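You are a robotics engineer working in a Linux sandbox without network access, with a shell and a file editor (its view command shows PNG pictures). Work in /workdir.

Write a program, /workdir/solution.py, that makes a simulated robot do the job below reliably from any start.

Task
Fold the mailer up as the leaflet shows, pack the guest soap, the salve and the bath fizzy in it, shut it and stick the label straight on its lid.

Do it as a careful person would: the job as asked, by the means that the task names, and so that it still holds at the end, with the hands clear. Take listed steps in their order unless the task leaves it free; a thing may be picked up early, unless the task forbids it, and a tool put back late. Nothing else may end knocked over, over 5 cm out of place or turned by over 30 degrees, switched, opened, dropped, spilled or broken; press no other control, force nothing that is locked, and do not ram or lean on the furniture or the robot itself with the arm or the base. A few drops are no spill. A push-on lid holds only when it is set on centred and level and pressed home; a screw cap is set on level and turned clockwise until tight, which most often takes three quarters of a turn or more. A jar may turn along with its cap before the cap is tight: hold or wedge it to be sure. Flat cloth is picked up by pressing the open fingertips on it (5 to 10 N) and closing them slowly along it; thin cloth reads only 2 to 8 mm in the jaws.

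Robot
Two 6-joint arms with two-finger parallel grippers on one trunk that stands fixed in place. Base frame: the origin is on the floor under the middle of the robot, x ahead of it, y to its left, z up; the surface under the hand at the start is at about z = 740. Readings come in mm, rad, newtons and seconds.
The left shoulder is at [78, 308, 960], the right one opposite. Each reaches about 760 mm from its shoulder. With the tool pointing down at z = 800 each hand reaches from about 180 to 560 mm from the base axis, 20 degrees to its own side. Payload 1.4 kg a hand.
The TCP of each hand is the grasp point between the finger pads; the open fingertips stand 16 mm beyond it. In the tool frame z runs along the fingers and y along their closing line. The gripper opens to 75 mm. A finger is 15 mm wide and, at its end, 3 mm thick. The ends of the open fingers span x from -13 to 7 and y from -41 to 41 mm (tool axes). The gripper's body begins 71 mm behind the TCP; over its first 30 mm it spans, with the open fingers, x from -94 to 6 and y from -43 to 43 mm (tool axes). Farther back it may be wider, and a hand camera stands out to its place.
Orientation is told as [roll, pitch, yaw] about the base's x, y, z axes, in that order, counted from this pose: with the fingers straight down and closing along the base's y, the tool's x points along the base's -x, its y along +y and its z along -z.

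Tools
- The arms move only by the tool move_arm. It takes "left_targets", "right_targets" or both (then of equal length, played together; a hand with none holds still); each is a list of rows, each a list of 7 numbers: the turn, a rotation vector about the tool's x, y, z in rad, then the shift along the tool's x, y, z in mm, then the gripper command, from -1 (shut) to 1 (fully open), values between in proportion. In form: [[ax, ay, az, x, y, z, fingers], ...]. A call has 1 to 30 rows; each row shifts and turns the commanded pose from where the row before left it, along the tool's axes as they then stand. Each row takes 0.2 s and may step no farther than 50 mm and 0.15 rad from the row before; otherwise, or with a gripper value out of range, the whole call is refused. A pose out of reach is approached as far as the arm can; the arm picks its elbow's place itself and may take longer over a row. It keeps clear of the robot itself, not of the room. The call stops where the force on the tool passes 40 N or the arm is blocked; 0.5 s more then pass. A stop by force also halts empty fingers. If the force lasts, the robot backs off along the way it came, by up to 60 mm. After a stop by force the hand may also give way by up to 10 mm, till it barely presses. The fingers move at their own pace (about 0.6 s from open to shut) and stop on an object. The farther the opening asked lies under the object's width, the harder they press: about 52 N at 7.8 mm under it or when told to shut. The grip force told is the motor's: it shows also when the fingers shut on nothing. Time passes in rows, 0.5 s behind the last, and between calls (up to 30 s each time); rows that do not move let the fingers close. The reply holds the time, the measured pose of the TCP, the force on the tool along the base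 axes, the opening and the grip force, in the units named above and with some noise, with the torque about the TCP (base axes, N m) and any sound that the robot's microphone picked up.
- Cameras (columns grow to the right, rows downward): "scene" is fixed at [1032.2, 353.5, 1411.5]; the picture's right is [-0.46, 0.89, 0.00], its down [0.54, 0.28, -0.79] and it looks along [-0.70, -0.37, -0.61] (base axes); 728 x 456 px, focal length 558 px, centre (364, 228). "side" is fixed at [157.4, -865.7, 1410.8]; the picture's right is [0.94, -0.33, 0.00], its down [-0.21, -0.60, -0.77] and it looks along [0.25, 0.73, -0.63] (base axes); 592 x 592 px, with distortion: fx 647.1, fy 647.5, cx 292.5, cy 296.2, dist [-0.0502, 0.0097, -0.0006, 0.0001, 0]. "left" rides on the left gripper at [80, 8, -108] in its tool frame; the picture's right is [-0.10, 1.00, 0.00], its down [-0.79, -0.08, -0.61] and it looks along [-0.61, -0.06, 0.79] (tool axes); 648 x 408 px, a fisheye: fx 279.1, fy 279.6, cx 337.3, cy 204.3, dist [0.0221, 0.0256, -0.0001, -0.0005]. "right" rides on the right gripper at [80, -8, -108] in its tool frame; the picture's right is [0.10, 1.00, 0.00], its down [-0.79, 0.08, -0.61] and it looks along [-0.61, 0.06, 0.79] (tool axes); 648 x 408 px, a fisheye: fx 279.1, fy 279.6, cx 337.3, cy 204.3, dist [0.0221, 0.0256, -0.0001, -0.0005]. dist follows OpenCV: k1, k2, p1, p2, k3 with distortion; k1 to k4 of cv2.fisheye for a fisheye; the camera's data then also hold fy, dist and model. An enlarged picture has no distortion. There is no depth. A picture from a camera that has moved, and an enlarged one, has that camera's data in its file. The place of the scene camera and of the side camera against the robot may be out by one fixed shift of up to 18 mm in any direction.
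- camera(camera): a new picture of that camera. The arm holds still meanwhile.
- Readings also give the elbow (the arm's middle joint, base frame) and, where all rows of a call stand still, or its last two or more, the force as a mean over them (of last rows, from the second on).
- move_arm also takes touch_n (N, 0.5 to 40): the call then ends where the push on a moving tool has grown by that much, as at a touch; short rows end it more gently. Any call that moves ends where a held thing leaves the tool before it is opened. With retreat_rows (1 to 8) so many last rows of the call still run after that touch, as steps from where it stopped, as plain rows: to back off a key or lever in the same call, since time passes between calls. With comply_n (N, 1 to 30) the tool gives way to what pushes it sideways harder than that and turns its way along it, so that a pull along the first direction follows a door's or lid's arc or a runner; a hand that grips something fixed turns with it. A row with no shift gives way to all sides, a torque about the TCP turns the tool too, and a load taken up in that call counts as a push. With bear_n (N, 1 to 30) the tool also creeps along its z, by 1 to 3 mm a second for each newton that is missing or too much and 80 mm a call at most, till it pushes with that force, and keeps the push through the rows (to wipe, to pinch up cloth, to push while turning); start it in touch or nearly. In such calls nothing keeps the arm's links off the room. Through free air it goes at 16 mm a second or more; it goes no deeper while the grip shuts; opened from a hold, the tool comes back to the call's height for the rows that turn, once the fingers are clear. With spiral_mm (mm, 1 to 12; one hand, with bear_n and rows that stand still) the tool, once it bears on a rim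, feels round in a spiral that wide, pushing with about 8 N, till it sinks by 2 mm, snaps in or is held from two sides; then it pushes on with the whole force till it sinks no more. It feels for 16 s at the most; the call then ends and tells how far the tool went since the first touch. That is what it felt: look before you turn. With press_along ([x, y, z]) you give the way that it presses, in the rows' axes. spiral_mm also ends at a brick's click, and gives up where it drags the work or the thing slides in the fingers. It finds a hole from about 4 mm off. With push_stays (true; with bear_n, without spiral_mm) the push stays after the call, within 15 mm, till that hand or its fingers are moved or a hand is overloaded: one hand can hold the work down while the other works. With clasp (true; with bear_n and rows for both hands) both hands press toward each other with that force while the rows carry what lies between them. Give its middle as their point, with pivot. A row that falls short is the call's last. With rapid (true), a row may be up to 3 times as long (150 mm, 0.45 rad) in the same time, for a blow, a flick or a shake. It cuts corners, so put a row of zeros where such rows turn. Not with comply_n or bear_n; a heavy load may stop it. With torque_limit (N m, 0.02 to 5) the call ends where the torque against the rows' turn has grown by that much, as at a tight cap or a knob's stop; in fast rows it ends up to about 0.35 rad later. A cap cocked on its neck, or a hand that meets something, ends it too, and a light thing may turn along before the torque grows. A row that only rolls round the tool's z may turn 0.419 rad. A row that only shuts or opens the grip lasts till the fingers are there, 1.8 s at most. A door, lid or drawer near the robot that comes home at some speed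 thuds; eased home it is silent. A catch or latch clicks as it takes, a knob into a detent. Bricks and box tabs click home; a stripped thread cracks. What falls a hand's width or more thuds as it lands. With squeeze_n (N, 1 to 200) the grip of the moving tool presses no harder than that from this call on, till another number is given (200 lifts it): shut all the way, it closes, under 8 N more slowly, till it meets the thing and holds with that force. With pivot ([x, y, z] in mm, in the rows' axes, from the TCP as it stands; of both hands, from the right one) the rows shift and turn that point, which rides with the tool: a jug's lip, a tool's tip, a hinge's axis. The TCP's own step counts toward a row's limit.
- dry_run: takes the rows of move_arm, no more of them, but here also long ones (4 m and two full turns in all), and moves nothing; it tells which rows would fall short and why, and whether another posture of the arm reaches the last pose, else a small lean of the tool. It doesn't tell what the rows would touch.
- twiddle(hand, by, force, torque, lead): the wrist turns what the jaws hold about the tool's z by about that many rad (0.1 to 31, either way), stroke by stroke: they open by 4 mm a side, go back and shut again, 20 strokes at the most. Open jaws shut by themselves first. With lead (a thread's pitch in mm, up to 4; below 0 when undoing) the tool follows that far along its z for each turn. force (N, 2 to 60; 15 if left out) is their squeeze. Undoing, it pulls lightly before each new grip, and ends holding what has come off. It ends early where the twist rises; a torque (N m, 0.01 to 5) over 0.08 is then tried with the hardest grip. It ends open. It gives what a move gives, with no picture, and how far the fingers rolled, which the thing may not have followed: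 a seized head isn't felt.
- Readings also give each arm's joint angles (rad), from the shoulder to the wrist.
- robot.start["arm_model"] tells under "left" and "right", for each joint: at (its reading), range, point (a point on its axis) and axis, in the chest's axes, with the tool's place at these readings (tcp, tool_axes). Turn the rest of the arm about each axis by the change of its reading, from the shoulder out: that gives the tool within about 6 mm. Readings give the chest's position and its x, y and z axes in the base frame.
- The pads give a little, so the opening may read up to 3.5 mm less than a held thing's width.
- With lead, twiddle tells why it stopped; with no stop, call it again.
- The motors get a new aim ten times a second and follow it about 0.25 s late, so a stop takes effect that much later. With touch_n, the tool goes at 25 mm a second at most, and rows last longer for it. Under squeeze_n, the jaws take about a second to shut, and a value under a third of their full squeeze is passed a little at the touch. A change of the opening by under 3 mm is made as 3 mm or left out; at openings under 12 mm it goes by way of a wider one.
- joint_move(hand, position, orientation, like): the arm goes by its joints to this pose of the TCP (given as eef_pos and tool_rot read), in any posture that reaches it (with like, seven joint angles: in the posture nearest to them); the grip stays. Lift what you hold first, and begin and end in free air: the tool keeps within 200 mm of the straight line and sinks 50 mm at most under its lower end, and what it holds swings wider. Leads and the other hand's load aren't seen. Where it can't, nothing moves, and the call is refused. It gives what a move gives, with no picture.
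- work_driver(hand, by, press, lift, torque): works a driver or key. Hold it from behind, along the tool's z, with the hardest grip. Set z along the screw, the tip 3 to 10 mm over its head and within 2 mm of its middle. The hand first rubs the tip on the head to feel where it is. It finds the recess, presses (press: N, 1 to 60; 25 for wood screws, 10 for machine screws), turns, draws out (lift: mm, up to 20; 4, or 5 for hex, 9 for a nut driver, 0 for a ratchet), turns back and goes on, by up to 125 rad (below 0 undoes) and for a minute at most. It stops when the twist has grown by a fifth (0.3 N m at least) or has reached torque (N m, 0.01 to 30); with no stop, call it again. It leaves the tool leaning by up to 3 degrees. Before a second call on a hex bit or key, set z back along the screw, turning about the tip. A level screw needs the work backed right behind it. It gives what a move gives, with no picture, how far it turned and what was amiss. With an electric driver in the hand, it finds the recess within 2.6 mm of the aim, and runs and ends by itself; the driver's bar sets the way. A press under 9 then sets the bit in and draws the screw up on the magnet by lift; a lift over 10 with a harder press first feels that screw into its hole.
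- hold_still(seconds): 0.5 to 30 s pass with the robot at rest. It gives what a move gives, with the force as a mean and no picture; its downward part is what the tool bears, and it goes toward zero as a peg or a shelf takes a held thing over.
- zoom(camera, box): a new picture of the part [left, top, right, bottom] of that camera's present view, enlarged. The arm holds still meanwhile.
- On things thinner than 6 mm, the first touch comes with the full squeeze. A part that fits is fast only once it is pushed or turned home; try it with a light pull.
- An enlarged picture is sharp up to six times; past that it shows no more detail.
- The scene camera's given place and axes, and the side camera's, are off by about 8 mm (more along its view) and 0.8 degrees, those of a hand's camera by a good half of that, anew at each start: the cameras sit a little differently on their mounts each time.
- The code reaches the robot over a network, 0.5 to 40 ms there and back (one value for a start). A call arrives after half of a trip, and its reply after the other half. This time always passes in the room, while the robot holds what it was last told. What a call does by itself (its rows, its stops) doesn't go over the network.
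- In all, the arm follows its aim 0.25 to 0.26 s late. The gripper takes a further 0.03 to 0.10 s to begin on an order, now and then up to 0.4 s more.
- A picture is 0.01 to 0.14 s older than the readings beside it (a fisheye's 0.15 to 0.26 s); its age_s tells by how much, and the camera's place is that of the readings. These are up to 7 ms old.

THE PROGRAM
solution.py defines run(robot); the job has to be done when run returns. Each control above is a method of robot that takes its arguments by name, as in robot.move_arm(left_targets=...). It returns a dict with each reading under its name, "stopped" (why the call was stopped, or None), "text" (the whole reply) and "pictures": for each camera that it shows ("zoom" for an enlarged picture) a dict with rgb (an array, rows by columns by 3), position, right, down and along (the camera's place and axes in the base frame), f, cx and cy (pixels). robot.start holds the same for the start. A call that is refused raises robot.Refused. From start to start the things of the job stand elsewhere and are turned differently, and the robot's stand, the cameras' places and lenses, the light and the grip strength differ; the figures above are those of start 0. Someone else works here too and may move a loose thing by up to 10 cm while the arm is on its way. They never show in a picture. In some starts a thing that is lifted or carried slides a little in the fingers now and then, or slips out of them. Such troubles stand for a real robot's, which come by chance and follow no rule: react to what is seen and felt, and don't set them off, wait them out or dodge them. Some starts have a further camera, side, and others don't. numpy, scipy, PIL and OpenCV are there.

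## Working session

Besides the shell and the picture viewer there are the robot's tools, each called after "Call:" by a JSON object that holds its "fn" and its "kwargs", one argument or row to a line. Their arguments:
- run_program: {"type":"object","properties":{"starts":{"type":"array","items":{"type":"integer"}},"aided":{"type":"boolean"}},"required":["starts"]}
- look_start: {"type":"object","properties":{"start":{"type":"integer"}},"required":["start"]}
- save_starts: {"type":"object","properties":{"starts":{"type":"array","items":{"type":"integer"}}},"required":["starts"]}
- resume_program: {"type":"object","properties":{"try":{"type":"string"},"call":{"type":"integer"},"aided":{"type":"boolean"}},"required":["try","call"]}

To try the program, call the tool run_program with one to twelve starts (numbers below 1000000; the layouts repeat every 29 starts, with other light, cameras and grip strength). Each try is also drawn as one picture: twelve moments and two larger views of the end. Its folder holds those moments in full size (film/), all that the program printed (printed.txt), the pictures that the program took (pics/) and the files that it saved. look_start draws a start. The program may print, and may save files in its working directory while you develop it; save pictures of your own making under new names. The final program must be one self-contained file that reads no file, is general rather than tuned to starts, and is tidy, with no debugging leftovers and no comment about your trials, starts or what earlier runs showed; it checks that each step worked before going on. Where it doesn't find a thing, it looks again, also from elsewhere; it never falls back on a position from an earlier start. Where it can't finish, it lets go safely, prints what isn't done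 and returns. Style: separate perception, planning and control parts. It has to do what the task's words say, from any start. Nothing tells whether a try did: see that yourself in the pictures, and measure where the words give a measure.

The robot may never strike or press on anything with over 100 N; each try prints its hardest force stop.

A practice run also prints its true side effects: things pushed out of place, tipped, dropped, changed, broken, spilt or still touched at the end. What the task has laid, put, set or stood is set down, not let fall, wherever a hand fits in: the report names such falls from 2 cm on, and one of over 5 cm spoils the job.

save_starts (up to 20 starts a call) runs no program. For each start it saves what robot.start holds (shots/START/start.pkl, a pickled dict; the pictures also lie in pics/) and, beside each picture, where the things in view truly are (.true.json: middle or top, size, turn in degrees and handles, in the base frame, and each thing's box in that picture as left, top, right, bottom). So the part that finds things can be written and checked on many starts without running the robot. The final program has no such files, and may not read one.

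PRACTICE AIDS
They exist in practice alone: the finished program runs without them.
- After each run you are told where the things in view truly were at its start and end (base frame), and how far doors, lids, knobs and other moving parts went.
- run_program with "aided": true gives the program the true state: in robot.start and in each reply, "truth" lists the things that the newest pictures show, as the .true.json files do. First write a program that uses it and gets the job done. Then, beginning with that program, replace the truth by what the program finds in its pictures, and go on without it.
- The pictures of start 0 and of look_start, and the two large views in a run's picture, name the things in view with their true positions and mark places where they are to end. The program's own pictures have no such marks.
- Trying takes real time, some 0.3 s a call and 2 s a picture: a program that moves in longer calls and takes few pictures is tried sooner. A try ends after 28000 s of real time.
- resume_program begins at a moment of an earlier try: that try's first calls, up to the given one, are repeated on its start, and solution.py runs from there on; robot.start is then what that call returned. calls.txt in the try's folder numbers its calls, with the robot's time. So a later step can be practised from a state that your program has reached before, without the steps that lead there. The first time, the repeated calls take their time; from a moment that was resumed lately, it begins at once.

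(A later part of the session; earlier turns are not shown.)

View /workdir/tmp/m.png

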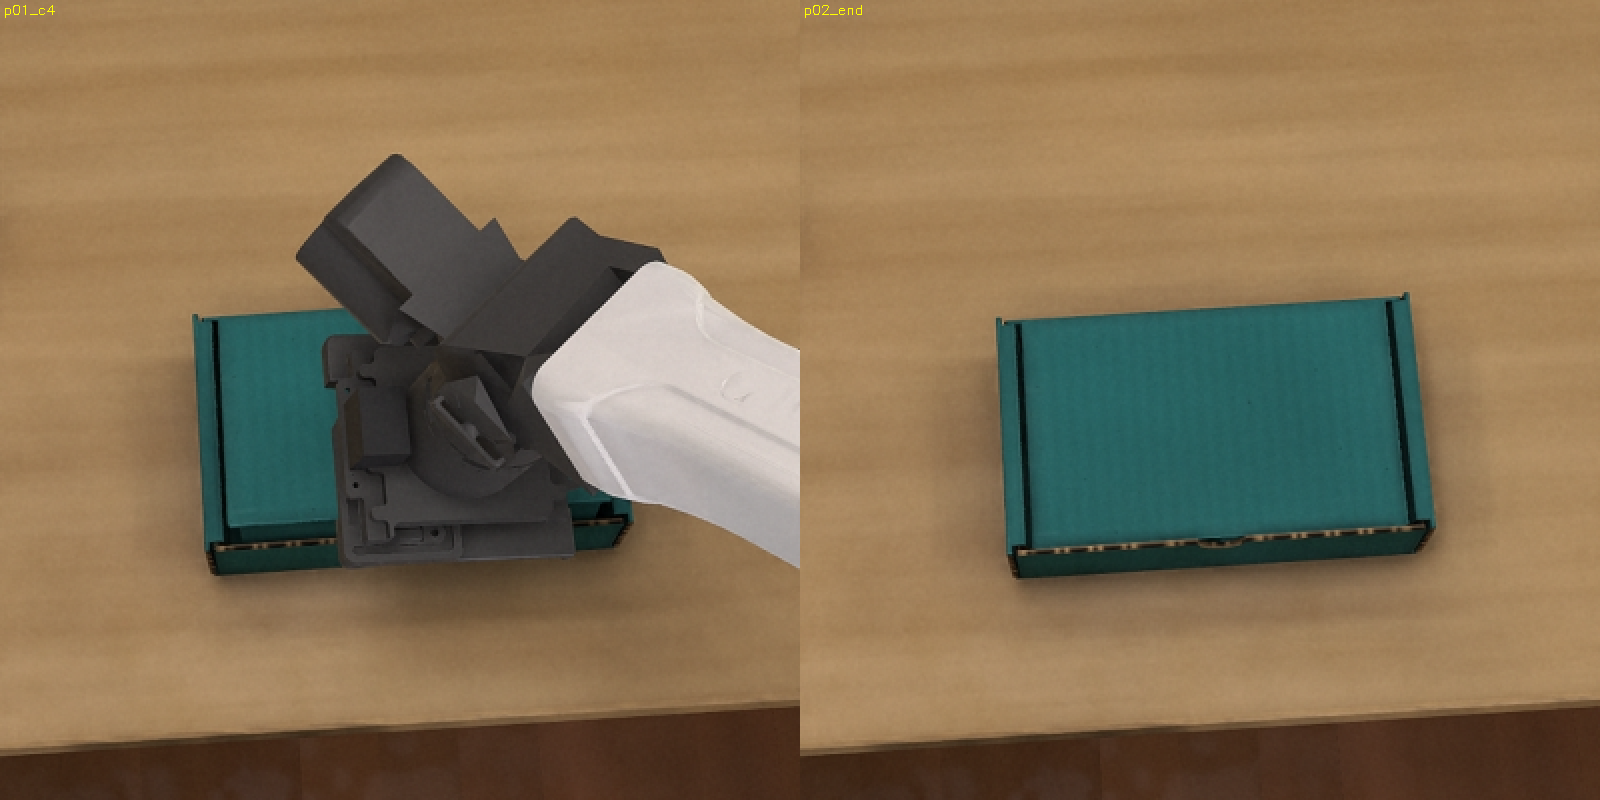

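```bash
cd /workdir && sed -n '/^def run/,$p' runs/024*/solution.py | cut -c1-260; cat runs/024*/log.txt | cut -c1-200; ls runs/024*/; python3 mont.py tmp/m.png 2 700 runs/024*/p0[1-6]*.png
```

```text
def run(robot):
    job=begin(robot); rig=job.rig; box=job.box
    job.box=on_table(502,-438,-72)
    def tl(tag):
        t=[t for t in rig.robot.truth if t['name']=='label']
        say(tag,apply(inverse(job.box),rig.tip('right')[:3,3]),rig.gap('right'),*[(apply(inverse(job.box),k['centre']),k['yaw'],k['tilt'],k['size']) for k in t])
    def pk(tag,at): peek(job,tag,at,80); tl(tag)
    hd=max((0,180),key=lambda hd:joint_margin('right',job.box@grip((0,-30,75),hd,(0,-62)))); say(hd)
    P=lambda y,z,l=62:grip((0,y,z),hd,(0,-l))
    tr(job,R=P(-75,130),g=30); mv(job,80,R=[P(-60,82)]); peek(job,'pre',cams=['right']); mv(job,40,R=[P(-33,74)]); pk('in',(0,-20,75))
    mv(job,40,R=[(P(-33,74),g) for g in (20,10,0,0,0)]); pk('shut',(0,-20,75))
    mv(job,30,R=P(-35,95)); pk('up20',(0,-20,75))
    mv(job,50,R=P(-45,160)); pk('up80',(0,-20,130)); peek(job,'held',cams=['right']); checkpoint(job,'label')
    job.box=box@pose((21,0,0))
    P=lambda y,z,l=52:grip((0,y,z),hd,(0,-l))
    tr(job,R=P(-33,130)); mv(job,50,R=P(-25,60)); pk('z60',(0,0,30))
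    mv(job,30,R=P(-30,30)); pk('z30',(0,0,10)); mv(job,30,R=P(-33,16)); pk('z16',(0,0,10))
    mv(job,30,R=[(P(-33,16),14)]*3); pk('open',(0,0,10)); mv(job,20,R=P(-60,18)); pk('back',(0,0,10)); mv(job,80,R=P(-60,80)); pk('end',(0,0,10))
180
in [ -2.5 -34.2  74.2] 30.5 (array([ 0.,  0., 75.]), -72.0, 0, [60.0, 90.0, 0.0])
shut [ -2.  -31.6  82.1] 0.3 (array([ 0.3,  1. , 82. ]), -72.0, 0, [60.0, 90.0, 0.0])
up20 [ -1.8 -35.   94.6] 0.3 (array([-1.6, -1.6, 87. ]), -72.0, 14, [60.0, 90.0, 0.0])
up80 [  0.9 -45.2 157.2] 0.3 (array([  2.7, -17.7, 137. ]), -73.0, 35, [60.0, 90.0, 0.0])
CHECKPOINT label call 81
   [82] right hand out of reach, approached as far as the arm can: row 12 (row 12: joint 6 at its end (1 is at the shoulder); short by 28.0 mm and 0.052 rad)
  !! margin right -0.4 [0.91, 0.45, 2.44, -0.26, 2.35, 2.46]
z60 [101.3  -0.2  68.7] 0.3 (array([103. ,  18.7,  40. ]), -96.0, 56, [60.0, 90.0, 0.0])
  !! margin right -0.42 [0.92, 0.57, 2.44, -0.37, 2.36, 2.48]
   [86] right hand out of reach, approached as far as the arm can: row 1 (row 1: joint 6 at its end (1 is at the shoulder); short by 6.0 mm and 0.017 rad)
z30 [101.   -0.5  68.2] 0.3 (array([102.8,  19.7,  40. ]), -96.0, 55, [60.0, 90.0, 0.0])
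  !! margin right -0.44 [0.93, 0.63, 2.44, -0.42, 2.37, 2.49]
z16 [103.   -4.1  56.4] 0.3 (array([102.6,  20.7,  34. ]), -95.0, 42, [60.0, 90.0, 0.0])
  !! margin right -0.44 [0.93, 0.63, 2.44, -0.42, 2.37, 2.49]
  !! margin right -0.44 [0.93, 0.63, 2.44, -0.42, 2.37, 2.49]
  !! margin right -0.44 [0.93, 0.63, 2.44, -0.42, 2.37, 2.49]
open [103.1  -4.4  55.3] 14.3 (array([103.4,  16.7,  31. ]), -95.0, 38, [60.0, 90.0, 0.0])
  !! margin right -0.55 [1.02, 0.6, 2.46, -0.33, 2.41, 2.61]
   [95] right hand out of reach, approached as far as the arm can: row 2 (row 2: joint 6 at its end (1 is at the shoulder); short by 5.0 mm and 0.0 rad)
back [103.2  -7.4  57. ] 14.3 (array([105.,  14.,  32.]), -95.0, 38, [60.0, 90.0, 0.0])
  !! margin right -0.55 [1.02, 0.34, 2.45, -0.06, 2.41, 2.61]
end [102.6   7.9 116.8] 14.3 (array([104.6, -13.7,  79. ]), -95.0, 113, [60.0, 90.0, 0.0])
calls.txt
ck_label.pkl
film
film.png
log.txt
p01_pre.png
p02_in.png
p03_shut.png
p04_up20.png
p05_up80.png
p06_held.png
p07_z60.png
p08_z30.png
p09_z16.png
p10_open.png
p11_back.png
p12_end.png
pics
printed.txt
rec.pkl
solution.py
```

View /workdir/tmp/m.png

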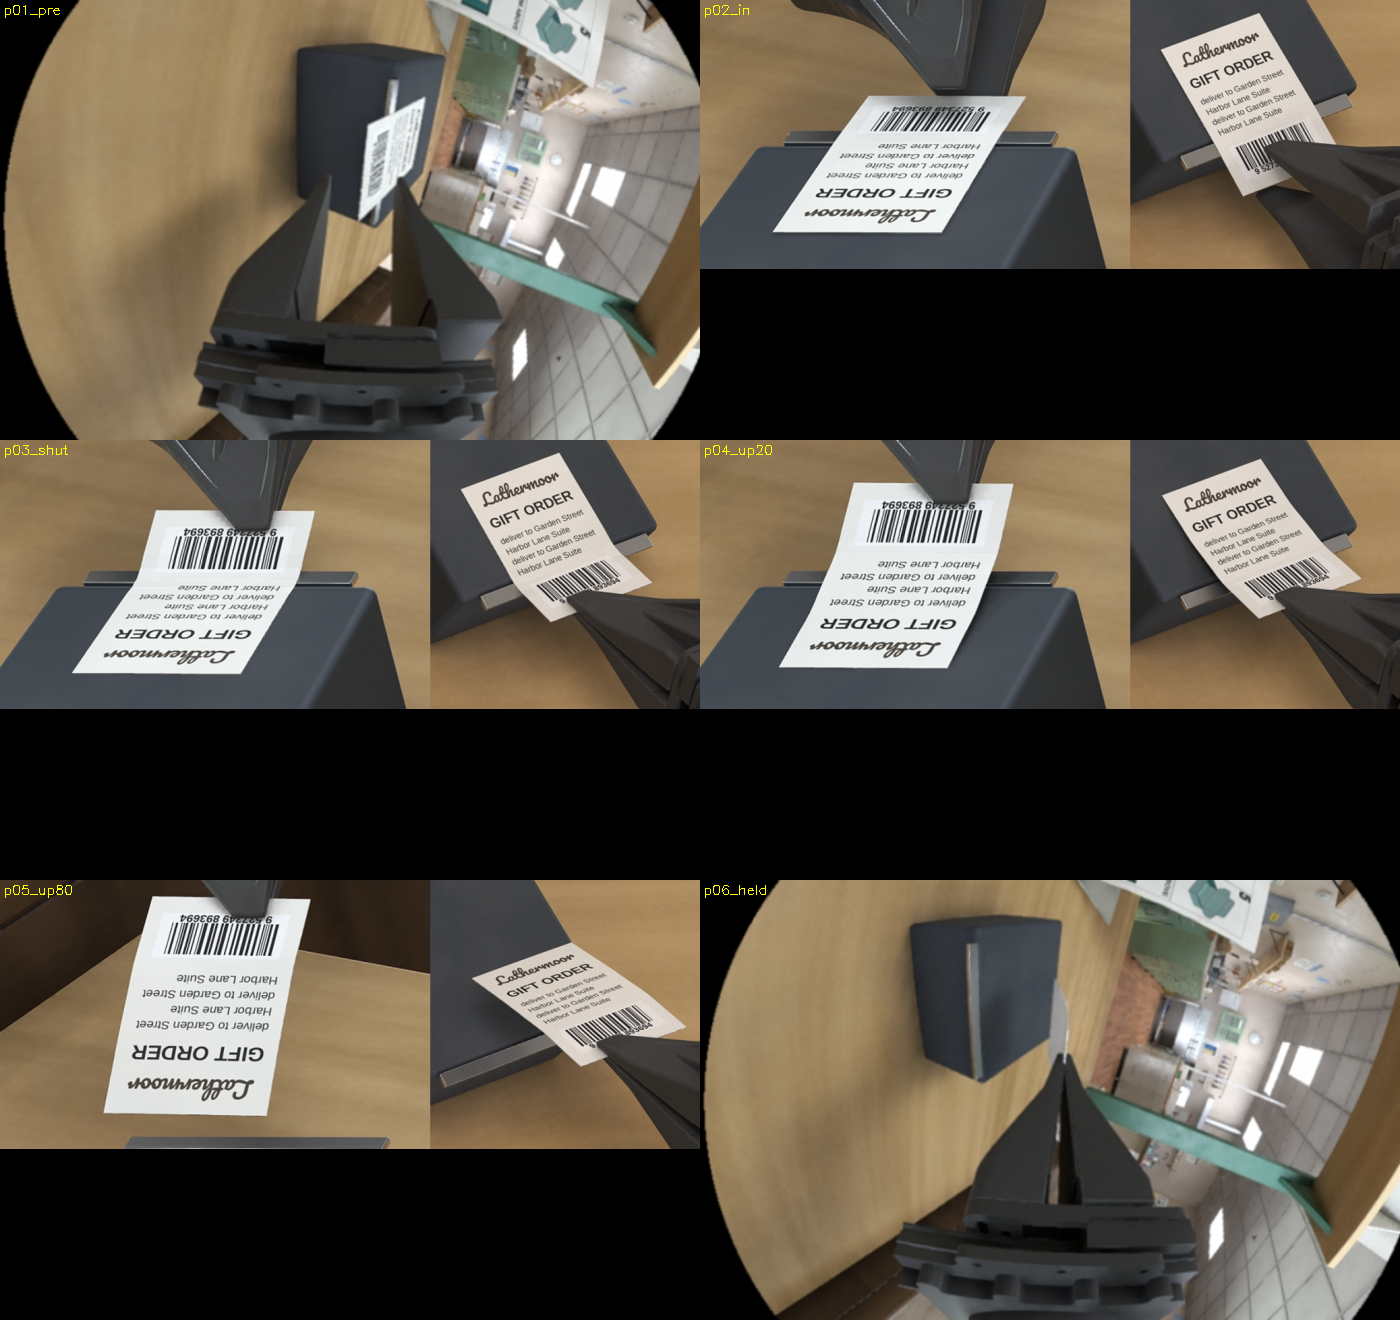

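```bash
cd /workdir && cat > src/47_pack.py <<'E'
LABEL_HALF = np.array([30.0, 45.0])
LABEL_SPOT = pose((21, 2, 61))


def holding_label(tilt, slant, heading, opening=0.0):
    """Fingers round the near end of a label that lies at the origin; they bend that end up by `tilt`."""
    spot = np.array([slant / 4, -33, 0])
    flat = Waypoint(spot, heading, (0, -90), opening)
    return flat.but(pose=turn_about((0, -22, 0), RIGHTWARD, -tilt) @ turn_about(spot, -DOWN, slant) @ flat.pose)


E
python3 build.py && cat > tmp/lab1.py <<'E'
import sys; sys.path.insert(0,'/workdir')
from lib import *
import pickle
L=pickle.load(open('/workdir/tmp/layouts.pkl','rb'))
for s,l in L.items():
    room=Room(l['feeder'],l['tray'],on_table(780,0,-90),100); lab=l['label'].copy(); lab[2,3]=815
    out=[]
    for bx,by in((385,-20),(400,-50)):
        spot=on_table(bx,by,-90)@LABEL_SPOT
        def m(h): w=holding_label(*h); return min(room.margin('right',lab@w.pose),room.margin('right',lab@w.but(back=35).pose),room.margin('right',spot@w.pose),room.margin('right',spot@w.but((0,-30,0)).pose))
        C=list(itertools.product(range(24,50,6),range(-60,61,10),(0,180)))
        h=max(C,key=lambda h:min(m(h),25)-.3*h[0]-.1*abs(h[1])); out.append((h,round(m(h))))
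    print(s,place_of(lab).round(),'box',place_of(l['box']).round(),'tray',place_of(l['tray']).round(),out)
E
python3 tmp/lab1.py
```

```text
0 [ 348. -520. -123.] box [ 312. -195.  -70.] tray [509. 196.   2.] [((36, -30, 0), 27), ((24, -30, 0), 26)]
1 [ 507. -433. -101.] box [418. -62. -76.] tray [504. 351. 130.] [((36, 0, 0), 29), ((24, -30, 0), 26)]
2 [ 478. -509. -128.] box [ 387. -167.  -59.] tray [394. 179.  58.] [((36, 0, 0), 29), ((24, -30, 0), 26)]
3 [ 502. -438.  -72.] box [ 417.  -44. -102.] tray [576. 303. 112.] [((30, -30, 0), 23), ((30, -30, 0), 26)]
4 [ 447. -443. -106.] box [ 323.  -90. -118.] tray [443. 257. 151.] [((36, -10, 0), 26), ((24, -30, 0), 26)]
5 [ 568. -396. -124.] box [ 437.  -54. -107.] tray [440. 303. 132.] [((36, 0, 0), 29), ((24, -30, 0), 26)]
6 [ 388. -433.  -60.] box [ 226.  -90. -100.] tray [392. 370. 123.] [((30, 20, 180), 6), ((36, 20, 180), 11)]
7 [ 602. -473.  -65.] box [421. -43. -95.] tray [663. 266. -33.] [((24, -30, 0), 14), ((24, -30, 0), 21)]
8 [ 429. -409.  -63.] box [ 267. -109.  -61.] tray [367. 358.  80.] [((36, 30, 180), 12), ((42, 30, 180), 18)]
9 [ 341. -442. -103.] box [ 259.  -78. -107.] tray [401. 340.   4.] [((48, -30, 0), 23), ((48, -30, 0), 23)]
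10 [ 373. -353. -110.] box [268. -75. -61.] tray [394. 308. 120.] [((36, -20, 0), 29), ((24, -30, 0), 26)]
11 [ 358. -508.  -59.] box [ 260. -120.  -80.] tray [ 501.  262. -126.] [((24, 10, 180), -9), ((24, 10, 180), 1)]
12 [ 420. -360.  -58.] box [384.  -6. -85.] tray [369. 348. 106.] [((36, 30, 180), 12), ((42, 30, 180), 18)]
13 [ 356. -434.  -94.] box [ 273.  -21. -124.] tray [503. 327. 123.] [((42, 40, 180), 16), ((42, 40, 180), 20)]
14 [ 548. -496.  -74.] box [ 417. -109. -101.] tray [462. 262.  23.] [((30, -30, 0), 22), ((24, -30, 0), 24)]
15 [ 448. -500.  -82.] box [ 287. -198.  -57.] tray [480. 199.   4.] [((36, -30, 0), 21), ((36, -30, 0), 21)]
16 [ 525. -379. -122.] box [432. -14. -86.] tray [559. 298.   6.] [((36, 0, 0), 29), ((24, -30, 0), 26)]
17 [ 432. -520.  -56.] box [ 214. -201. -112.] tray [261. 213. 132.] [((24, 10, 180), -9), ((30, 10, 180), 2)]
18 [ 501. -384. -114.] box [ 493.  -88. -122.] tray [560. 332. 158.] [((36, 0, 0), 29), ((24, -30, 0), 26)]
19 [ 415. -429. -118.] box [ 291.  -41. -114.] tray [519. 255. 115.] [((36, -10, 0), 28), ((24, -30, 0), 26)]
```

```bash
cd /workdir && cat > tmp/lab2.py <<'E'
import sys; sys.path.insert(0,'/workdir')
from lib import *
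import pickle
L=pickle.load(open('/workdir/tmp/layouts.pkl','rb'))
S=range(-105,91,15)
def row(room,F,t,hd): return ' '.join(f'{max(-99,min(room.margin("right",F@w.pose) for w in [holding_label(t,s,hd)])):4.0f}' for s in S)
print(' '*14,' '.join(f'{s:4d}' for s in S))
for hd in(0,180):
  for s in(11,17,6,12,13):
    l=L[s]; room=Room(l['feeder'],l['tray'],on_table(780,0,-90),100); lab=l['label'].copy(); lab[2,3]=815
    for t in(24,42): print(f'hd{hd:3d} s{s:2d} t{t}',row(room,lab,t,hd))
  room=Room(on_table(500,-600,0),on_table(500,600,0),on_table(780,0,-90),100)
  for b in((385,-20,-90),(385,-150,-90),(440,-60,-90),(400,-40,-60),(400,-40,-30)):
    for t in(24,42): print(f'hd{hd:3d} box t{t}',row(room,on_table(*b)@LABEL_SPOT,t,hd),b)
E
python3 tmp/lab2.py
```

```text
               -105  -90  -75  -60  -45  -30  -15    0   15   30   45   60   75   90
hd  0 s11 t24  -99  -99  -99  -99  -69  -33  -97  -78  -37  -24  -70  -99  -99  -99
hd  0 s11 t42  -99  -99  -99  -77  -31  -58  -95  -99  -83  -62  -50  -99  -99  -99
hd  0 s17 t24  -79  -68  -66  -55  -23  -17  -62  -99  -56  -50  -99  -99  -99  -99
hd  0 s17 t42  -96  -72  -52  -22  -25  -45  -77  -99  -99  -72  -88  -99  -99  -99
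hd  0 s 6 t24  -99  -86  -87  -99  -99  -51  -34  -99  -75  -35  -33  -77  -99  -99
hd  0 s 6 t42  -99  -90  -63  -54  -24  -19  -49  -88  -99  -86  -63  -67  -99  -99
hd  0 s12 t24  -99  -61  -44  -60  -75  -64   -3  -39  -99  -65  -28  -57  -99  -99
hd  0 s12 t42  -99  -65   -8   -3    9    6  -14  -47  -90  -99  -80  -56  -99  -99
hd  0 s13 t24  -75  -33    7   14   -1  -59  -99  -58  -17  -99  -63  -23  -40  -74
hd  0 s13 t42  -85  -40    9   14   17    7   -2    4  -20  -72  -99  -75  -47  -78
hd  0 box t24  -99  -99  -99  -94  -56   38   21   10    8   -1  -36  -53  -53  -65 (385, -20, -90)
hd  0 box t42  -99  -99  -99  -80  -28   55   68   66   65   42   29   13   -9  -57 (385, -20, -90)
hd  0 box t24  -99  -99  -89  -24   25   37   21   10  -32  -77  -72  -21  -88  -15 (385, -150, -90)
hd  0 box t42  -99  -99  -76   -8   36   57   68   39   17    6    8   25  -66  -28 (385, -150, -90)
hd  0 box t24  -99  -99  -99  -86   -6   37   49   42   26   -1  -20  -22  -14  -40 (440, -60, -90)
hd  0 box t42  -99  -99  -99  -71    4   57   76   91   65   48   42   44   17  -33 (440, -60, -90)
hd  0 box t24  -99  -99  -90   12   25   16   13   11   -0   10   28  -37  -45  -74 (400, -40, -60)
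hd  0 box t42  -99  -99  -70   15   36   56   69   52   46   45   19  -37  -99  -79 (400, -40, -60)
hd  0 box t24  -99  -75  -11  -24  -19   -6   -1   23   -3  -62  -92  -40  -99  -99 (400, -40, -30)
hd  0 box t42  -99  -72   -5    9   31   40   27   10  -16  -57  -99  -85  -99  -99 (400, -40, -30)
hd180 s11 t24  -99  -99  -99  -72    2   18   16   27    8  -57  -96  -99  -99  -99
hd180 s11 t42  -99  -99  -98  -19   24   29   33   40   36  -22  -80  -97  -99  -99
hd180 s17 t24  -99  -88  -68  -30   20   47   31   25  -10  -73  -95  -99  -99  -99
hd180 s17 t42  -99  -81  -41   14   52   52   48   40   18  -53  -77  -98  -99  -99
hd180 s 6 t24  -99  -99  -99  -99  -52   23   35   26   28   -3  -65  -99  -99  -99
hd180 s 6 t42  -99  -99  -90  -39    5   30   48   40   37   20  -39  -92  -99  -99
hd180 s12 t24  -72  -95  -90  -96  -68   -9   35   33   23   27  -33  -99  -99  -99
hd180 s12 t42  -99  -86  -36  -10    5   22   48   40   37   27  -12  -86  -99  -99
hd180 s13 t24  -44  -10  -77    5  -88  -99  -46    8   15    9   14  -15  -64  -99
hd180 s13 t42  -58  -28  -99   11   -0   -4    7   29   37   27   17    0  -54  -99
hd180 box t24  -99  -99  -99  -79  -42  -96  -70  -14    4  -29  -36  -29  -20  -36 (385, -20, -90)
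hd180 box t42  -99  -99  -99  -69  -94  -99  -66  -29   -3   13   23   15   -5  -39 (385, -20, -90)
hd180 box t24  -99  -92  -49  -26  -72  -87  -11  -36  -70  -52  -13   12  -11  -46 (385, -150, -90)
hd180 box t42  -99  -96  -48  -78  -99  -67  -18   14    8   16   34   15   -5  -54 (385, -150, -90)
hd180 box t24  -99  -99  -99  -60  -71  -92  -21   12    3  -11   -7    6   -0  -19 (440, -60, -90)
hd180 box t42  -99  -99  -99  -76  -99  -76  -32   -2   17   30   36   15   -5  -28 (440, -60, -90)
hd180 box t24  -99  -99  -36  -99  -15   21    9    2   15   38   25    1  -22  -99 (400, -40, -60)
hd180 box t42  -99  -99  -72  -96  -22   18   41   47   56   57   36   15   -8  -99 (400, -40, -60)
hd180 box t24  -94  -39  -25  -15  -16   -5   22   59   40   19   16  -79  -99  -99 (400, -40, -30)
hd180 box t42  -99  -45    5   33   44   46   59   82   67   48   30  -64  -99  -99 (400, -40, -30)
```

```bash
cd /workdir && cat > tmp/lab1.py <<'E'
import sys; sys.path.insert(0,'/workdir')
from lib import *
import pickle
L=pickle.load(open('/workdir/tmp/layouts.pkl','rb'))
for s,l in L.items():
    room=Room(l['feeder'],l['tray'],on_table(780,0,-90),100); lab=l['label'].copy(); lab[2,3]=815
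    out=[]
    for b in((385,-20,-90),(395,-50,-90),(395,-40,-80)):
        spot=on_table(*b)@LABEL_SPOT
        def best(F,sl,hd): return max((min(25,min(room.margin('right',F@w.pose) for w in(holding_label(t,sl,hd),holding_label(t,sl,hd).but((0,-25,5)))))-.3*t,t) for t in range(24,55,6))
        sl,hd=max(itertools.product(range(-40,41,10),(0,180)),key=lambda h:best(lab,*h)[0]+best(spot,*h)[0]-.1*abs(h[0]))
        out.append((sl,hd,*[f'{t}:{m+.3*t:.0f}' for m,t in(best(lab,sl,hd),best(spot,sl,hd))]))
    print(s,str(out).replace("'",""))
E
python3 tmp/lab1.py
```

```text
0 [(-30, 0, 30:25, 30:25), (-30, 0, 30:25, 24:25), (-30, 0, 30:25, 30:24)]
1 [(-30, 0, 24:25, 30:25), (-30, 0, 24:25, 24:25), (10, 0, 24:24, 30:24)]
2 [(0, 0, 24:25, 36:25), (-30, 0, 24:25, 24:25), (0, 0, 24:25, 36:25)]
3 [(-30, 0, 30:24, 30:25), (-30, 0, 30:24, 24:25), (-30, 0, 30:24, 30:24)]
4 [(-30, 0, 24:25, 30:25), (-30, 0, 24:25, 24:25), (-30, 0, 24:25, 30:24)]
5 [(0, 0, 24:25, 36:25), (-30, 0, 24:25, 24:25), (0, 0, 24:25, 36:25)]
6 [(20, 180, 24:25, 30:7), (20, 180, 24:25, 36:11), (20, 180, 24:25, 42:25)]
7 [(-30, 0, 24:20, 30:25), (-30, 0, 24:20, 24:25), (-40, 0, 24:20, 24:25)]
8 [(30, 180, 30:24, 36:13), (30, 180, 30:24, 42:18), (20, 180, 24:24, 42:25)]
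9 [(-30, 0, 54:24, 30:25), (-30, 0, 54:24, 24:25), (30, 180, 36:25, 42:25)]
10 [(-30, 0, 24:25, 30:25), (-30, 0, 24:25, 24:25), (-30, 0, 24:25, 30:24)]
11 [(10, 180, 30:25, 24:-2), (10, 180, 30:25, 24:5), (10, 180, 30:25, 36:20)]
12 [(30, 180, 24:24, 36:13), (30, 180, 24:24, 42:18), (20, 180, 24:24, 42:25)]
13 [(30, 180, 36:25, 36:13), (40, 180, 30:20, 48:24), (20, 180, 36:25, 42:25)]
14 [(-30, 0, 24:25, 30:25), (-30, 0, 24:25, 24:25), (-30, 0, 24:25, 30:24)]
15 [(-30, 0, 36:19, 30:25), (-30, 0, 36:19, 24:25), (10, 180, 24:25, 36:20)]
16 [(0, 0, 24:25, 36:25), (-30, 0, 24:25, 24:25), (0, 0, 24:25, 36:25)]
17 [(10, 180, 36:25, 24:-2), (10, 180, 36:25, 24:5), (10, 180, 36:25, 36:20)]
18 [(0, 0, 24:25, 36:25), (-30, 0, 24:25, 24:25), (0, 0, 24:25, 36:25)]
19 [(-30, 0, 24:25, 30:25), (-30, 0, 24:25, 24:25), (-20, 0, 24:25, 36:25)]
```

```bash
cd /workdir && cat >> src/47_pack.py <<'E'
def plan_label(room, label, box):
    """The room (mm) that the right arm has, and its holds on the label at the feeder and on the lid."""
    def best_hold(frame, *turn):
        def merit(tilt):
            step = holding_label(tilt, *turn)
            return min(22, *(room.margin("right", frame @ s.pose) for s in (step, step.but((0, -25, 5))))) - tilt / 4

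        return max((merit(tilt), (tilt, *turn)) for tilt in range(24, 55, 6))

    options = [(best_hold(label, *turn), best_hold(box @ LABEL_SPOT, *turn))
               for turn in itertools.product(range(-40, 41, 10), (0, 180))]
    (first, take), (second, lay) = max(options, key=lambda holds: holds[0][0] + holds[1][0])
    return min(first + take[0] / 4, second + lay[0] / 4), take, lay


def take_label(hold):
    around = holding_label(*hold, 28).but((0, -2, -5))
    pinch = holding_label(*hold).but((0, 0, 2))
    return [around.but((0, -30, 8)), around, pinch, pinch, pinch.but((0, 0, 25)), pinch.but((0, -5, 75))]


def lay_label(hold):
    """The hanging label's far end meets the lid first, and the rest is rolled down from there."""
    pinch = holding_label(*hold)
    origin = pinch.but(-pinch.pose[:3, 3] * (0, 1, 1))
    stroke = [origin.but((0, 45 - 77.5 * cosd(slope), 77.5 * sind(slope))) for slope in np.linspace(hold[0] + 16, 9, 6)]
    return [stroke[0].but((0, 0, 25)), *stroke]


def pressing_label(y, newtons, opening=0.0):
    return Waypoint((0, y, 0), -90, (0, 0), opening, newtons * DOWN)


E
cat > exp/e44.py <<'E'
def run(robot):
    job=self=begin(robot); rig=job.rig; box=job.box
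    def tl(tag,pic=True):
        if pic: b=job.box; job.box=box; peek(job,tag,(21,0,70),100); job.box=b
        t=[t for t in rig.robot.truth if t['name']=='label']; F=box@LABEL_SPOT
        say(tag,apply(inverse(F),rig.tip('right')[:3,3]),rig.gap('right'),est(job,'right'),*[(apply(inverse(F),k['centre']),{a:b for a,b in k.items() if a not in('name','centre','box','size')}) for k in t],tbox(job))
    lab=on_table(502,-438,-72)@pose((0,0,75)); m,take,lay=plan_label(job.room,lab,box); say(m,take,lay)
    def W(F,st): return [w.but(pose=inverse(box)@F@w.pose) for w in st]
    job.do('right',W(lab,take_label(take)),squeeze_n=200); tl('took',0)
    st=W(box@LABEL_SPOT,lay_label(lay)); job.travel({'right':box@st[0].but((0,0,30)).pose}); job.go('right',st[:2]); tl('over'); checkpoint(job,'over')
    job.go('right',st[2:],30); tl('laid')
    p=Waypoint((-21,30,61),-60,(28,0)); job.do('left',[p.but((0,0,40)),p.but((0,0,5)),p.but(force=10*DOWN)]); checkpoint(job,'pressed')
    w=st[-1].but(opening=12); job.go('right',[w,w]); tl('open',0)
    job.go('right',[w.but((0,-10,0))],20); tl('b10',0); job.go('right',[w.but((0,-20,0))],20); tl('b20',0);job.go('right',[w.but((0,-40,0))],20); tl('b40')
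    job.go('right',[w.but((0,-45,40))]); job.rest('right')
    for y in(11,-11,-33):
        q=p.but((0,y-28,0)); job.go('left',[job.last['left'].but((0,0,10),force=np.zeros(3)),q.but((0,0,10)),q.but(force=8*DOWN)])
    job.withdraw('left',(0,0,50)); job.rest('left'); tl('end'); checkpoint(job,'end')
E
python3 build.py exp/e44.py runs/072*/ck_end.pkl
```

```text
resume at call 319
```

Call:
{"fn": "resume_program", "kwargs": {
  "try": "072_start3",
  "call": 319,
  "aided": true
}}

```text
start 3: the program ran to its end; ended at 611 s after 29 calls; force stops 0; side effects: none; picture: runs/073_start3/film.png
truly, at the start (base frame, mm): mailer middle [417.0, -44.0, 741.0], turned -102.0 degrees; guest soap middle [525.0, 282.0, 757.0], turned 115.0 degrees; mailer inside top [420.0, -45.0, 743.0], turned -102.0 degrees; salve middle [602.0, 278.0, 756.0], turned 107.0 degrees; bath fizzy middle [620.0, 357.0, 756.0], turned -68.0 degrees; label middle [502.0, -438.0, 815.0], turned -72.0 degrees; body wash bottle middle [249.0, 667.0, 1155.0], turned 3.0 degrees; body wash bottle middle [368.0, 668.0, 1155.0], turned -3.0 degrees; body lotion bottle middle [249.0, 666.0, 842.0], turned 0.0 degrees; body wash bottle middle [309.0, 713.0, 1155.0], turned -1.0 degrees; body lotion bottle middle [132.0, 661.0, 842.0], turned 1.0 degrees; body lotion bottle middle [367.0, 664.0, 842.0], turned 1.0 degrees; body lotion bottle middle [310.0, 706.0, 842.0], turned 7.0 degrees; body wash bottle middle [426.0, 713.0, 1155.0], turned 7.0 degrees; body wash bottle middle [485.0, 672.0, 1155.0], turned 0.0 degrees; body lotion bottle middle [74.0, 706.0, 842.0], turned 5.0 degrees
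truly, at the end (base frame, mm): mailer middle [383.0, -23.0, 741.0], turned -90.0 degrees; guest soap middle [525.0, 282.0, 757.0], turned 115.0 degrees; mailer inside top [387.0, -23.0, 743.0], turned -90.0 degrees; salve middle [602.0, 278.0, 756.0], turned 107.0 degrees; bath fizzy middle [620.0, 357.0, 756.0], turned -68.0 degrees; label middle [387.0, -48.0, 799.0], turned -90.0 degrees; mailer right wall top middle [383.0, -118.0, 800.0], turned to 86.1 degrees (shut 90.0, open 0.0); mailer right front ear middle [351.0, -118.0, 770.0], turned to 89.5 degrees (shut 90.0, open 0.0); mailer right outer wall middle [383.0, -122.0, 771.0], turned to 89.5 degrees (shut 90.0, open 0.0); mailer right inner wall middle [383.0, -114.0, 771.0], turned to 93.2 degrees (shut 90.0, open 0.0); mailer right lid wing middle [383.0, -109.0, 776.0], turned to 92.3 degrees (shut 90.0, open 0.0); mailer left wall top middle [383.0, 72.0, 800.0], turned to 85.4 degrees (shut 90.0, open 0.0); mailer left front ear middle [350.0, 72.0, 770.0], turned to 89.5 degrees (shut 90.0, open 0.0); mailer left outer wall middle [382.0, 75.0, 771.0], turned to 89.5 degrees (shut 90.0, open 0.0); mailer left inner wall middle [383.0, 68.0, 772.0], turned to 93.9 degrees (shut 90.0, open 0.0); mailer left lid wing middle [383.0, 64.0, 776.0], turned to 90.3 degrees (shut 90.0, open 0.0)
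truly, parts that move: mailer left lid wing turns from 90 (shut) to 0 (open) degrees: 90.3 at the start, 90.3 to 90.3 on the way, 90.3 at the end; mailer tuck flap turns from 90 (shut) to 0 (open) degrees: 142 at the start, 88.5 to 144.1 on the way, 88.5 at the end; mailer left wall top turns from 90 (shut) to 0 (open) degrees: 85.4 at the start, 85.3 to 85.4 on the way, 85.4 at the end; mailer lid turns from 90 (shut) to 0 (open) degrees: 0.1 at the start, 0.1 to 91.1 on the way, 91.1 at the end; mailer right lid wing turns from 90 (shut) to 0 (open) degrees: 92.3 at the start, 92.3 to 92.3 on the way, 92.3 at the end; mailer left inner wall turns from 90 (shut) to 0 (open) degrees: 93.9 at the start, 93.9 to 93.9 on the way, 93.9 at the end; mailer left outer wall turns from 90 (shut) to 0 (open) degrees: 89.5 at the start, 89.5 to 89.5 on the way, 89.5 at the end; mailer left front ear turns from 90 (shut) to 0 (open) degrees: 89.5 at the start, 89.5 to 89.5 on the way, 89.5 at the end
```

```bash
cd /workdir && ./last.sh 2 800
```

```text
runs/073_start3 13:11
22.0 (30, -30, 0) (30, -30, 0)
took [398.4  78.6  97. ] 0.3 [ 3.  6. -5.] (array([395., 107.,  76.]), {'yaw': -72.0, 'tilt': 37, 'foot_top_z': [851.0, 903.0]}) [383. -23. 741. -90.   0.]
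over [ -7.2 -10.9  55.9] 0.3 [ 0.  2. -0.] (array([ 1., 18., 35.]), {'yaw': -90.0, 'tilt': 38, 'foot_top_z': [809.0, 862.0]}) [383. -23. 741. -90.   0.]
CHECKPOINT over call 326
laid [ -6.5 -31.4  15. ] 0.3 [-1.  0. -1.] (array([ 3.,  5., 10.]), {'yaw': -90.0, 'tilt': 9, 'foot_top_z': [801.0, 822.0]}) [383. -23. 741. -90.   0.]
CHECKPOINT pressed call 332
open [ -6.5 -30.   18. ] 11.8 [-1.  0. -2.] (array([3., 4., 8.]), {'yaw': -90.0, 'tilt': 15, 'foot_top_z': [799.0, 819.0]}) [383. -23. 741. -90.   0.]
b10 [ -8.2 -40.9  13.7] 12.3 [ 1. -0. -1.] (array([3., 3., 4.]), {'yaw': -90.0, 'tilt': 10, 'foot_top_z': [799.0, 810.0]}) [383. -23. 741. -90.   0.]
b20 [ -7.3 -51.2  12.8] 12.3 [ 0. -1. -0.] (array([3., 3., 3.]), {'yaw': -90.0, 'tilt': 9, 'foot_top_z': [799.0, 809.0]}) [383. -23. 741. -90.   0.]
b40 [ -8.5 -71.2  12.8] 12.3 [ 1.  0. -1.] (array([3., 3., 3.]), {'yaw': -90.0, 'tilt': 8, 'foot_top_z': [799.0, 808.0]}) [383. -23. 741. -90.   0.]
end [266.1 -97.5 158.7] 0.0 [-1.  1.  3.] (array([ 3.,  2., -2.]), {'yaw': -90.0, 'tilt': 2, 'foot_top_z': [797.0, 802.0]}) [383. -23. 741. -90.   0.]
CHECKPOINT end call 348
```

View /workdir/tmp/m.png

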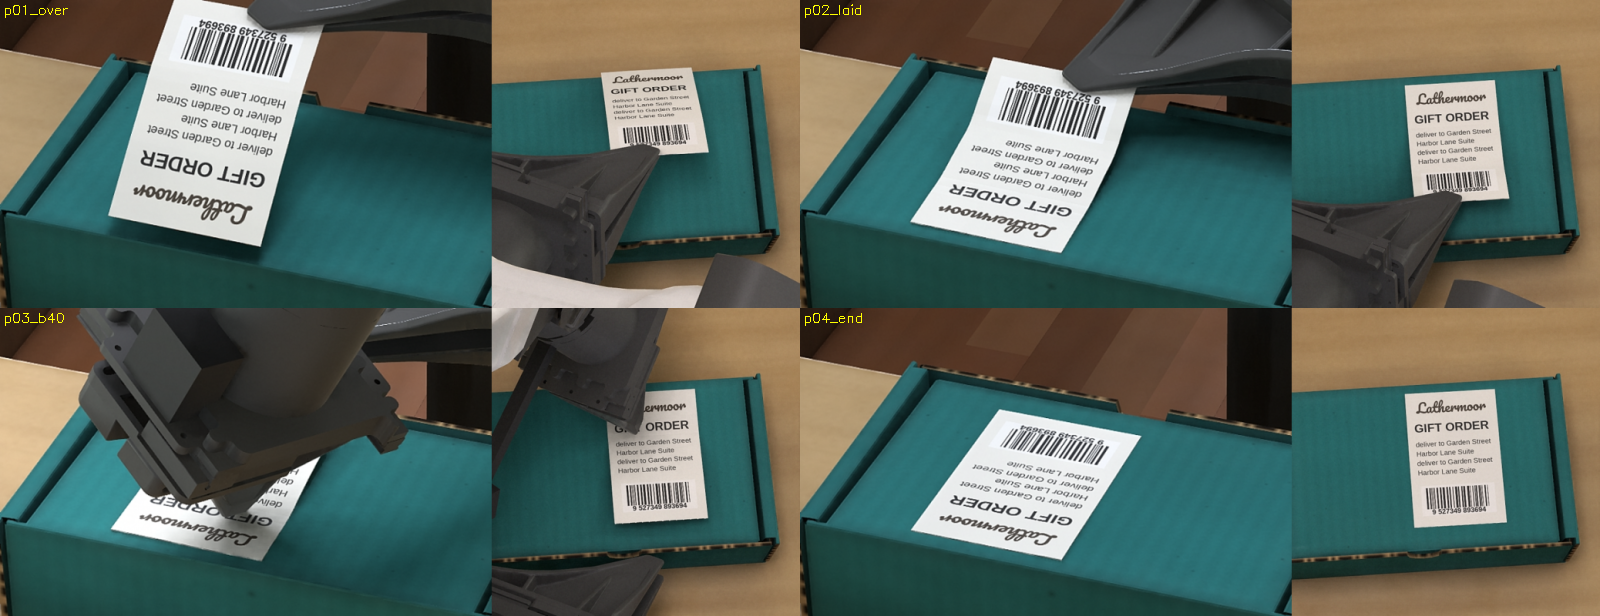

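```bash
cd /workdir; sed -i 's/LABEL_SPOT = pose((21, 2, 61))/LABEL_SPOT = pose((21, 0, 60))/' src/47_pack.py && cat > src/46_goods.py <<'E'
GOODS = {"guest soap": (35, 24, 24), "salve": (24, 24, 22), "bath fizzy": (24, 24, 22)}  # half length, half width, height
BOX_WALLS = [((-94.5, 0, 0), (5, 57, 61)), ((94.5, 0, 0), (5, 57, 61)), ((0, -56.5, 0), (95, 1.5, 60)),
             ((0, 56.5, 0), (135, 2.5, 220))]
FINGER_OUTLINE = np.array([(0, -6, 6, 2.5), (29, -27, 8, 7.5), (57, -50, 9.5, 19), (70, -89, 10, 24), (82, -89, 11, 24)])


def finger_edges(tip, opening):
    """Points along the edges of both fingers."""
    levels = np.vstack([np.linspace(a, b, 6) for a, b in zip(FINGER_OUTLINE, FINGER_OUTLINE[1:])])
    return apply(tip, [(x, side * (opening / 2 + y), -up) for up, rear, front, thickness in levels
                       for x in (rear, front) for y in (0, thickness) for side in (-1, 1)])


def distance_from_good(points, name, frame):
    local = apply(inverse(frame), points)
    if name != "guest soap":
        local = np.c_[np.hypot(*local[:, :2].T), np.zeros(len(local)), local[:, 2]]
    return box_distance(local, 0, GOODS[name]).min()


def holding_good(frame, heading, pitch):
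    """The fingertip pose for a good whose foot is this frame; the hand leans to its camera's side."""
    return frame @ grip((0, 0, 15), heading, pitch * np.array([cosd(heading), sind(heading)])) @ pose((2, 0, 7))


def holds_on_good(room, hand, box, name, frame, others, opening):
    """For each pitch of the hand, how much room (mm) its best hold on this good leaves, and that hold."""
    def space(tip):
        edges = finger_edges(tip, opening)
        balls = np.vstack([arm_balls(hand, joint_angles(hand, tip)), np.c_[edges, np.zeros(len(edges))]])
        inside = apply(inverse(box), balls[:, :3])
        return min(room.margin(hand, tip) / 2, room.margin(hand, pose((0, 0, 70)) @ tip) / 2,
                   *((box_distance(inside, *wall) - balls[:, 3]).min() for wall in BOX_WALLS),
                   *(distance_from_good(edges, *other) for other in others.items()))

    headings = range(0, 360, 180 if name == "guest soap" else 10)
    return {pitch: max(((space(tip), tip) for tip in (holding_good(frame, h, pitch) for h in headings)),
                       key=lambda hold: hold[0]) for pitch in range(-20, 46, 5)}


E
python3 build.py && cat > tmp/pk1.py <<'E'
import sys; sys.path.insert(0,'/workdir')
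from lib import *
import pickle,time
L=pickle.load(open('/workdir/tmp/layouts.pkl','rb'))
def row(H): return ' '.join(f'{max(-9,min(20,m)):3.0f}' for m,t in H.values())
print(' '*16,' '.join(f'{p:3d}' for p in range(-20,46,5)))
room=Room(on_table(500,-600,0),on_table(500,600,0),on_table(780,0,-90),100)
for b in((385,-20,-90),(395,-40,-80),(385,-100,-85),(385,-170,-90)):
    B=on_table(*b); S=B@on_table(0,0,90)@pose((0,0,3-740))
    print(b); print('soap            ',row(holds_on_good(room,'left',B,'guest soap',S,{},57)))
    for x in(-52,52): print(f'tin {x:4d}        ',row(holds_on_good(room,'left',B,'salve',B@pose((x,0,3)),{'guest soap':S},57)))
B=on_table(385,-20,-90)
for s,l in L.items():
    room=Room(l['feeder'],l['tray'],on_table(790,0,-90),100); G={n:on_table(p[0],p[1],y)@pose((0,0,5)) for n,(p,y) in l['goods'].items()}
    for n in GOODS:
        f=G.pop(n); H=holds_on_good(room,'left',B,n,f,G,66)
        if min(H[20][0],H[30][0])<6: print(f'{s:2d} {n:12s} ',row(H),place_of(f).round())
E
time python3 tmp/pk1.py
```

```text
                 -20 -15 -10  -5   0   5  10  15  20  25  30  35  40  45
(385, -20, -90)
soap              -9  -9  -9  -9  -9  -9  -9  -9  -3   2  10   9   3  -1
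tin  -52          -2  -1  -1  -5  -4  -8  -9  -9  -5  -5  -2  -2  -3  -4
tin   52          -9  -9  -9  -5  -4  -5  -9  -9  -5  -5  -2  -4  -4  -4
(395, -40, -80)
soap              -9  -9  -9  -5  -3  -9  -9  -9  -3   2  10   9   3  -1
tin  -52          -2  -1  -1  -3  -4  -5  -9  -9  -5  -5  -4  -4  -4  -4
tin   52          -9  -7  -7  -5  -4  -7  -8  -9  -5  -3  -2  -4  -4  -4
(385, -100, -85)
soap              -9  -9  -9  -5  -3  -9  -9  -9  -3   2  10   9   3  -1
tin  -52          -5  -3  -1  -3  -4  -5  -9  -9  -5  -5  -4  -4  -4  -5
tin   52          -7  -9  -7  -7  -7  -7  -7  -7  -6  -3  -2  -4  -4  -4
(385, -170, -90)
soap              -9  -9  -9  -7  -7  -7  -7  -7  -7  -7   6   9   3  -1
tin  -52          -9  -7  -7  -5  -5  -7  -9  -9  -5  -5  -5  -4  -4  -5
tin   52          -7  -7  -7  -7  -7  -7  -7  -7  -7  -7  -2  -4  -4  -4
 2 salve           5   7   9  12   6  -9  -9  -9  -8   9  16  12   8   5 [388. 142.  53.]
 7 guest soap     -9  -9  -7  -7  -7  -7  -7  -7  -7  -7  -7  -7   8   6 [693. 312. -30.]
 7 bath fizzy     -7  -7  -7  -7  -7  -7  -7  -7  -7  -7  17  20  17  10 [657. 195. 147.]
11 guest soap      5   7   9   9  12  13  14  12   5  -1  -4  -7  -9  -9 [ 545.  230. -123.]
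17 guest soap      5   7   9   9   5   0  -5  -9  -9  -9  -9  -9  -9  -9 [220. 176. 135.]
real	0m26.244s
user	0m26.327s
sys	0m0.140s
```

```bash
cd /workdir && cat > tmp/pk2.py <<'E'
import sys; sys.path.insert(0,'/workdir')
from lib import *
room=Room(on_table(500,-600,0),on_table(500,600,0),on_table(780,0,-90),100)
B=on_table(385,-20,-90); S=B@on_table(0,0,90)@pose((0,0,3-740)); hand='left'
for x,h,p in((-52,180,0),(-52,180,15),(-52,200,15),(52,180,25),(52,180,35),(52,200,35)):
    tip=holding_good(B@pose((x,0,3)),h,p); e=finger_edges(tip,57); a=arm_balls(hand,joint_angles(hand,tip))
    print(x,h,p,round(room.margin(hand,tip)),[round(box_distance(apply(inverse(B),e),*w).min()) for w in BOX_WALLS],[(round(d.min()),int(d.argmin())) for d in(box_distance(apply(inverse(B),a[:,:3]),*w)-a[:,3] for w in BOX_WALLS)],round(distance_from_good(e,'guest soap',S)))
E
python3 tmp/pk2.py
```

```text
-52 180 0 55 [26, 58, 10, 2] [(40, 10), (63, 5), (34, 6), (-26, 11)] 10
-52 180 15 64 [14, 84, 8, 2] [(26, 9), (93, 5), (31, 10), (-29, 11)] 16
-52 200 15 64 [1, 72, 4, -2] [(24, 9), (86, 6), (28, 10), (-25, 11)] 7
52 180 25 68 [100, 21, 6, 2] [(9, 0), (15, 2), (26, 10), (-23, 11)] 12
52 180 35 45 [89, 29, 4, 2] [(-16, 0), (25, 2), (20, 10), (-22, 11)] 8
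52 200 35 45 [74, 16, 0, -2] [(-16, 0), (26, 2), (-7, 0), (4, 5)] 0
```

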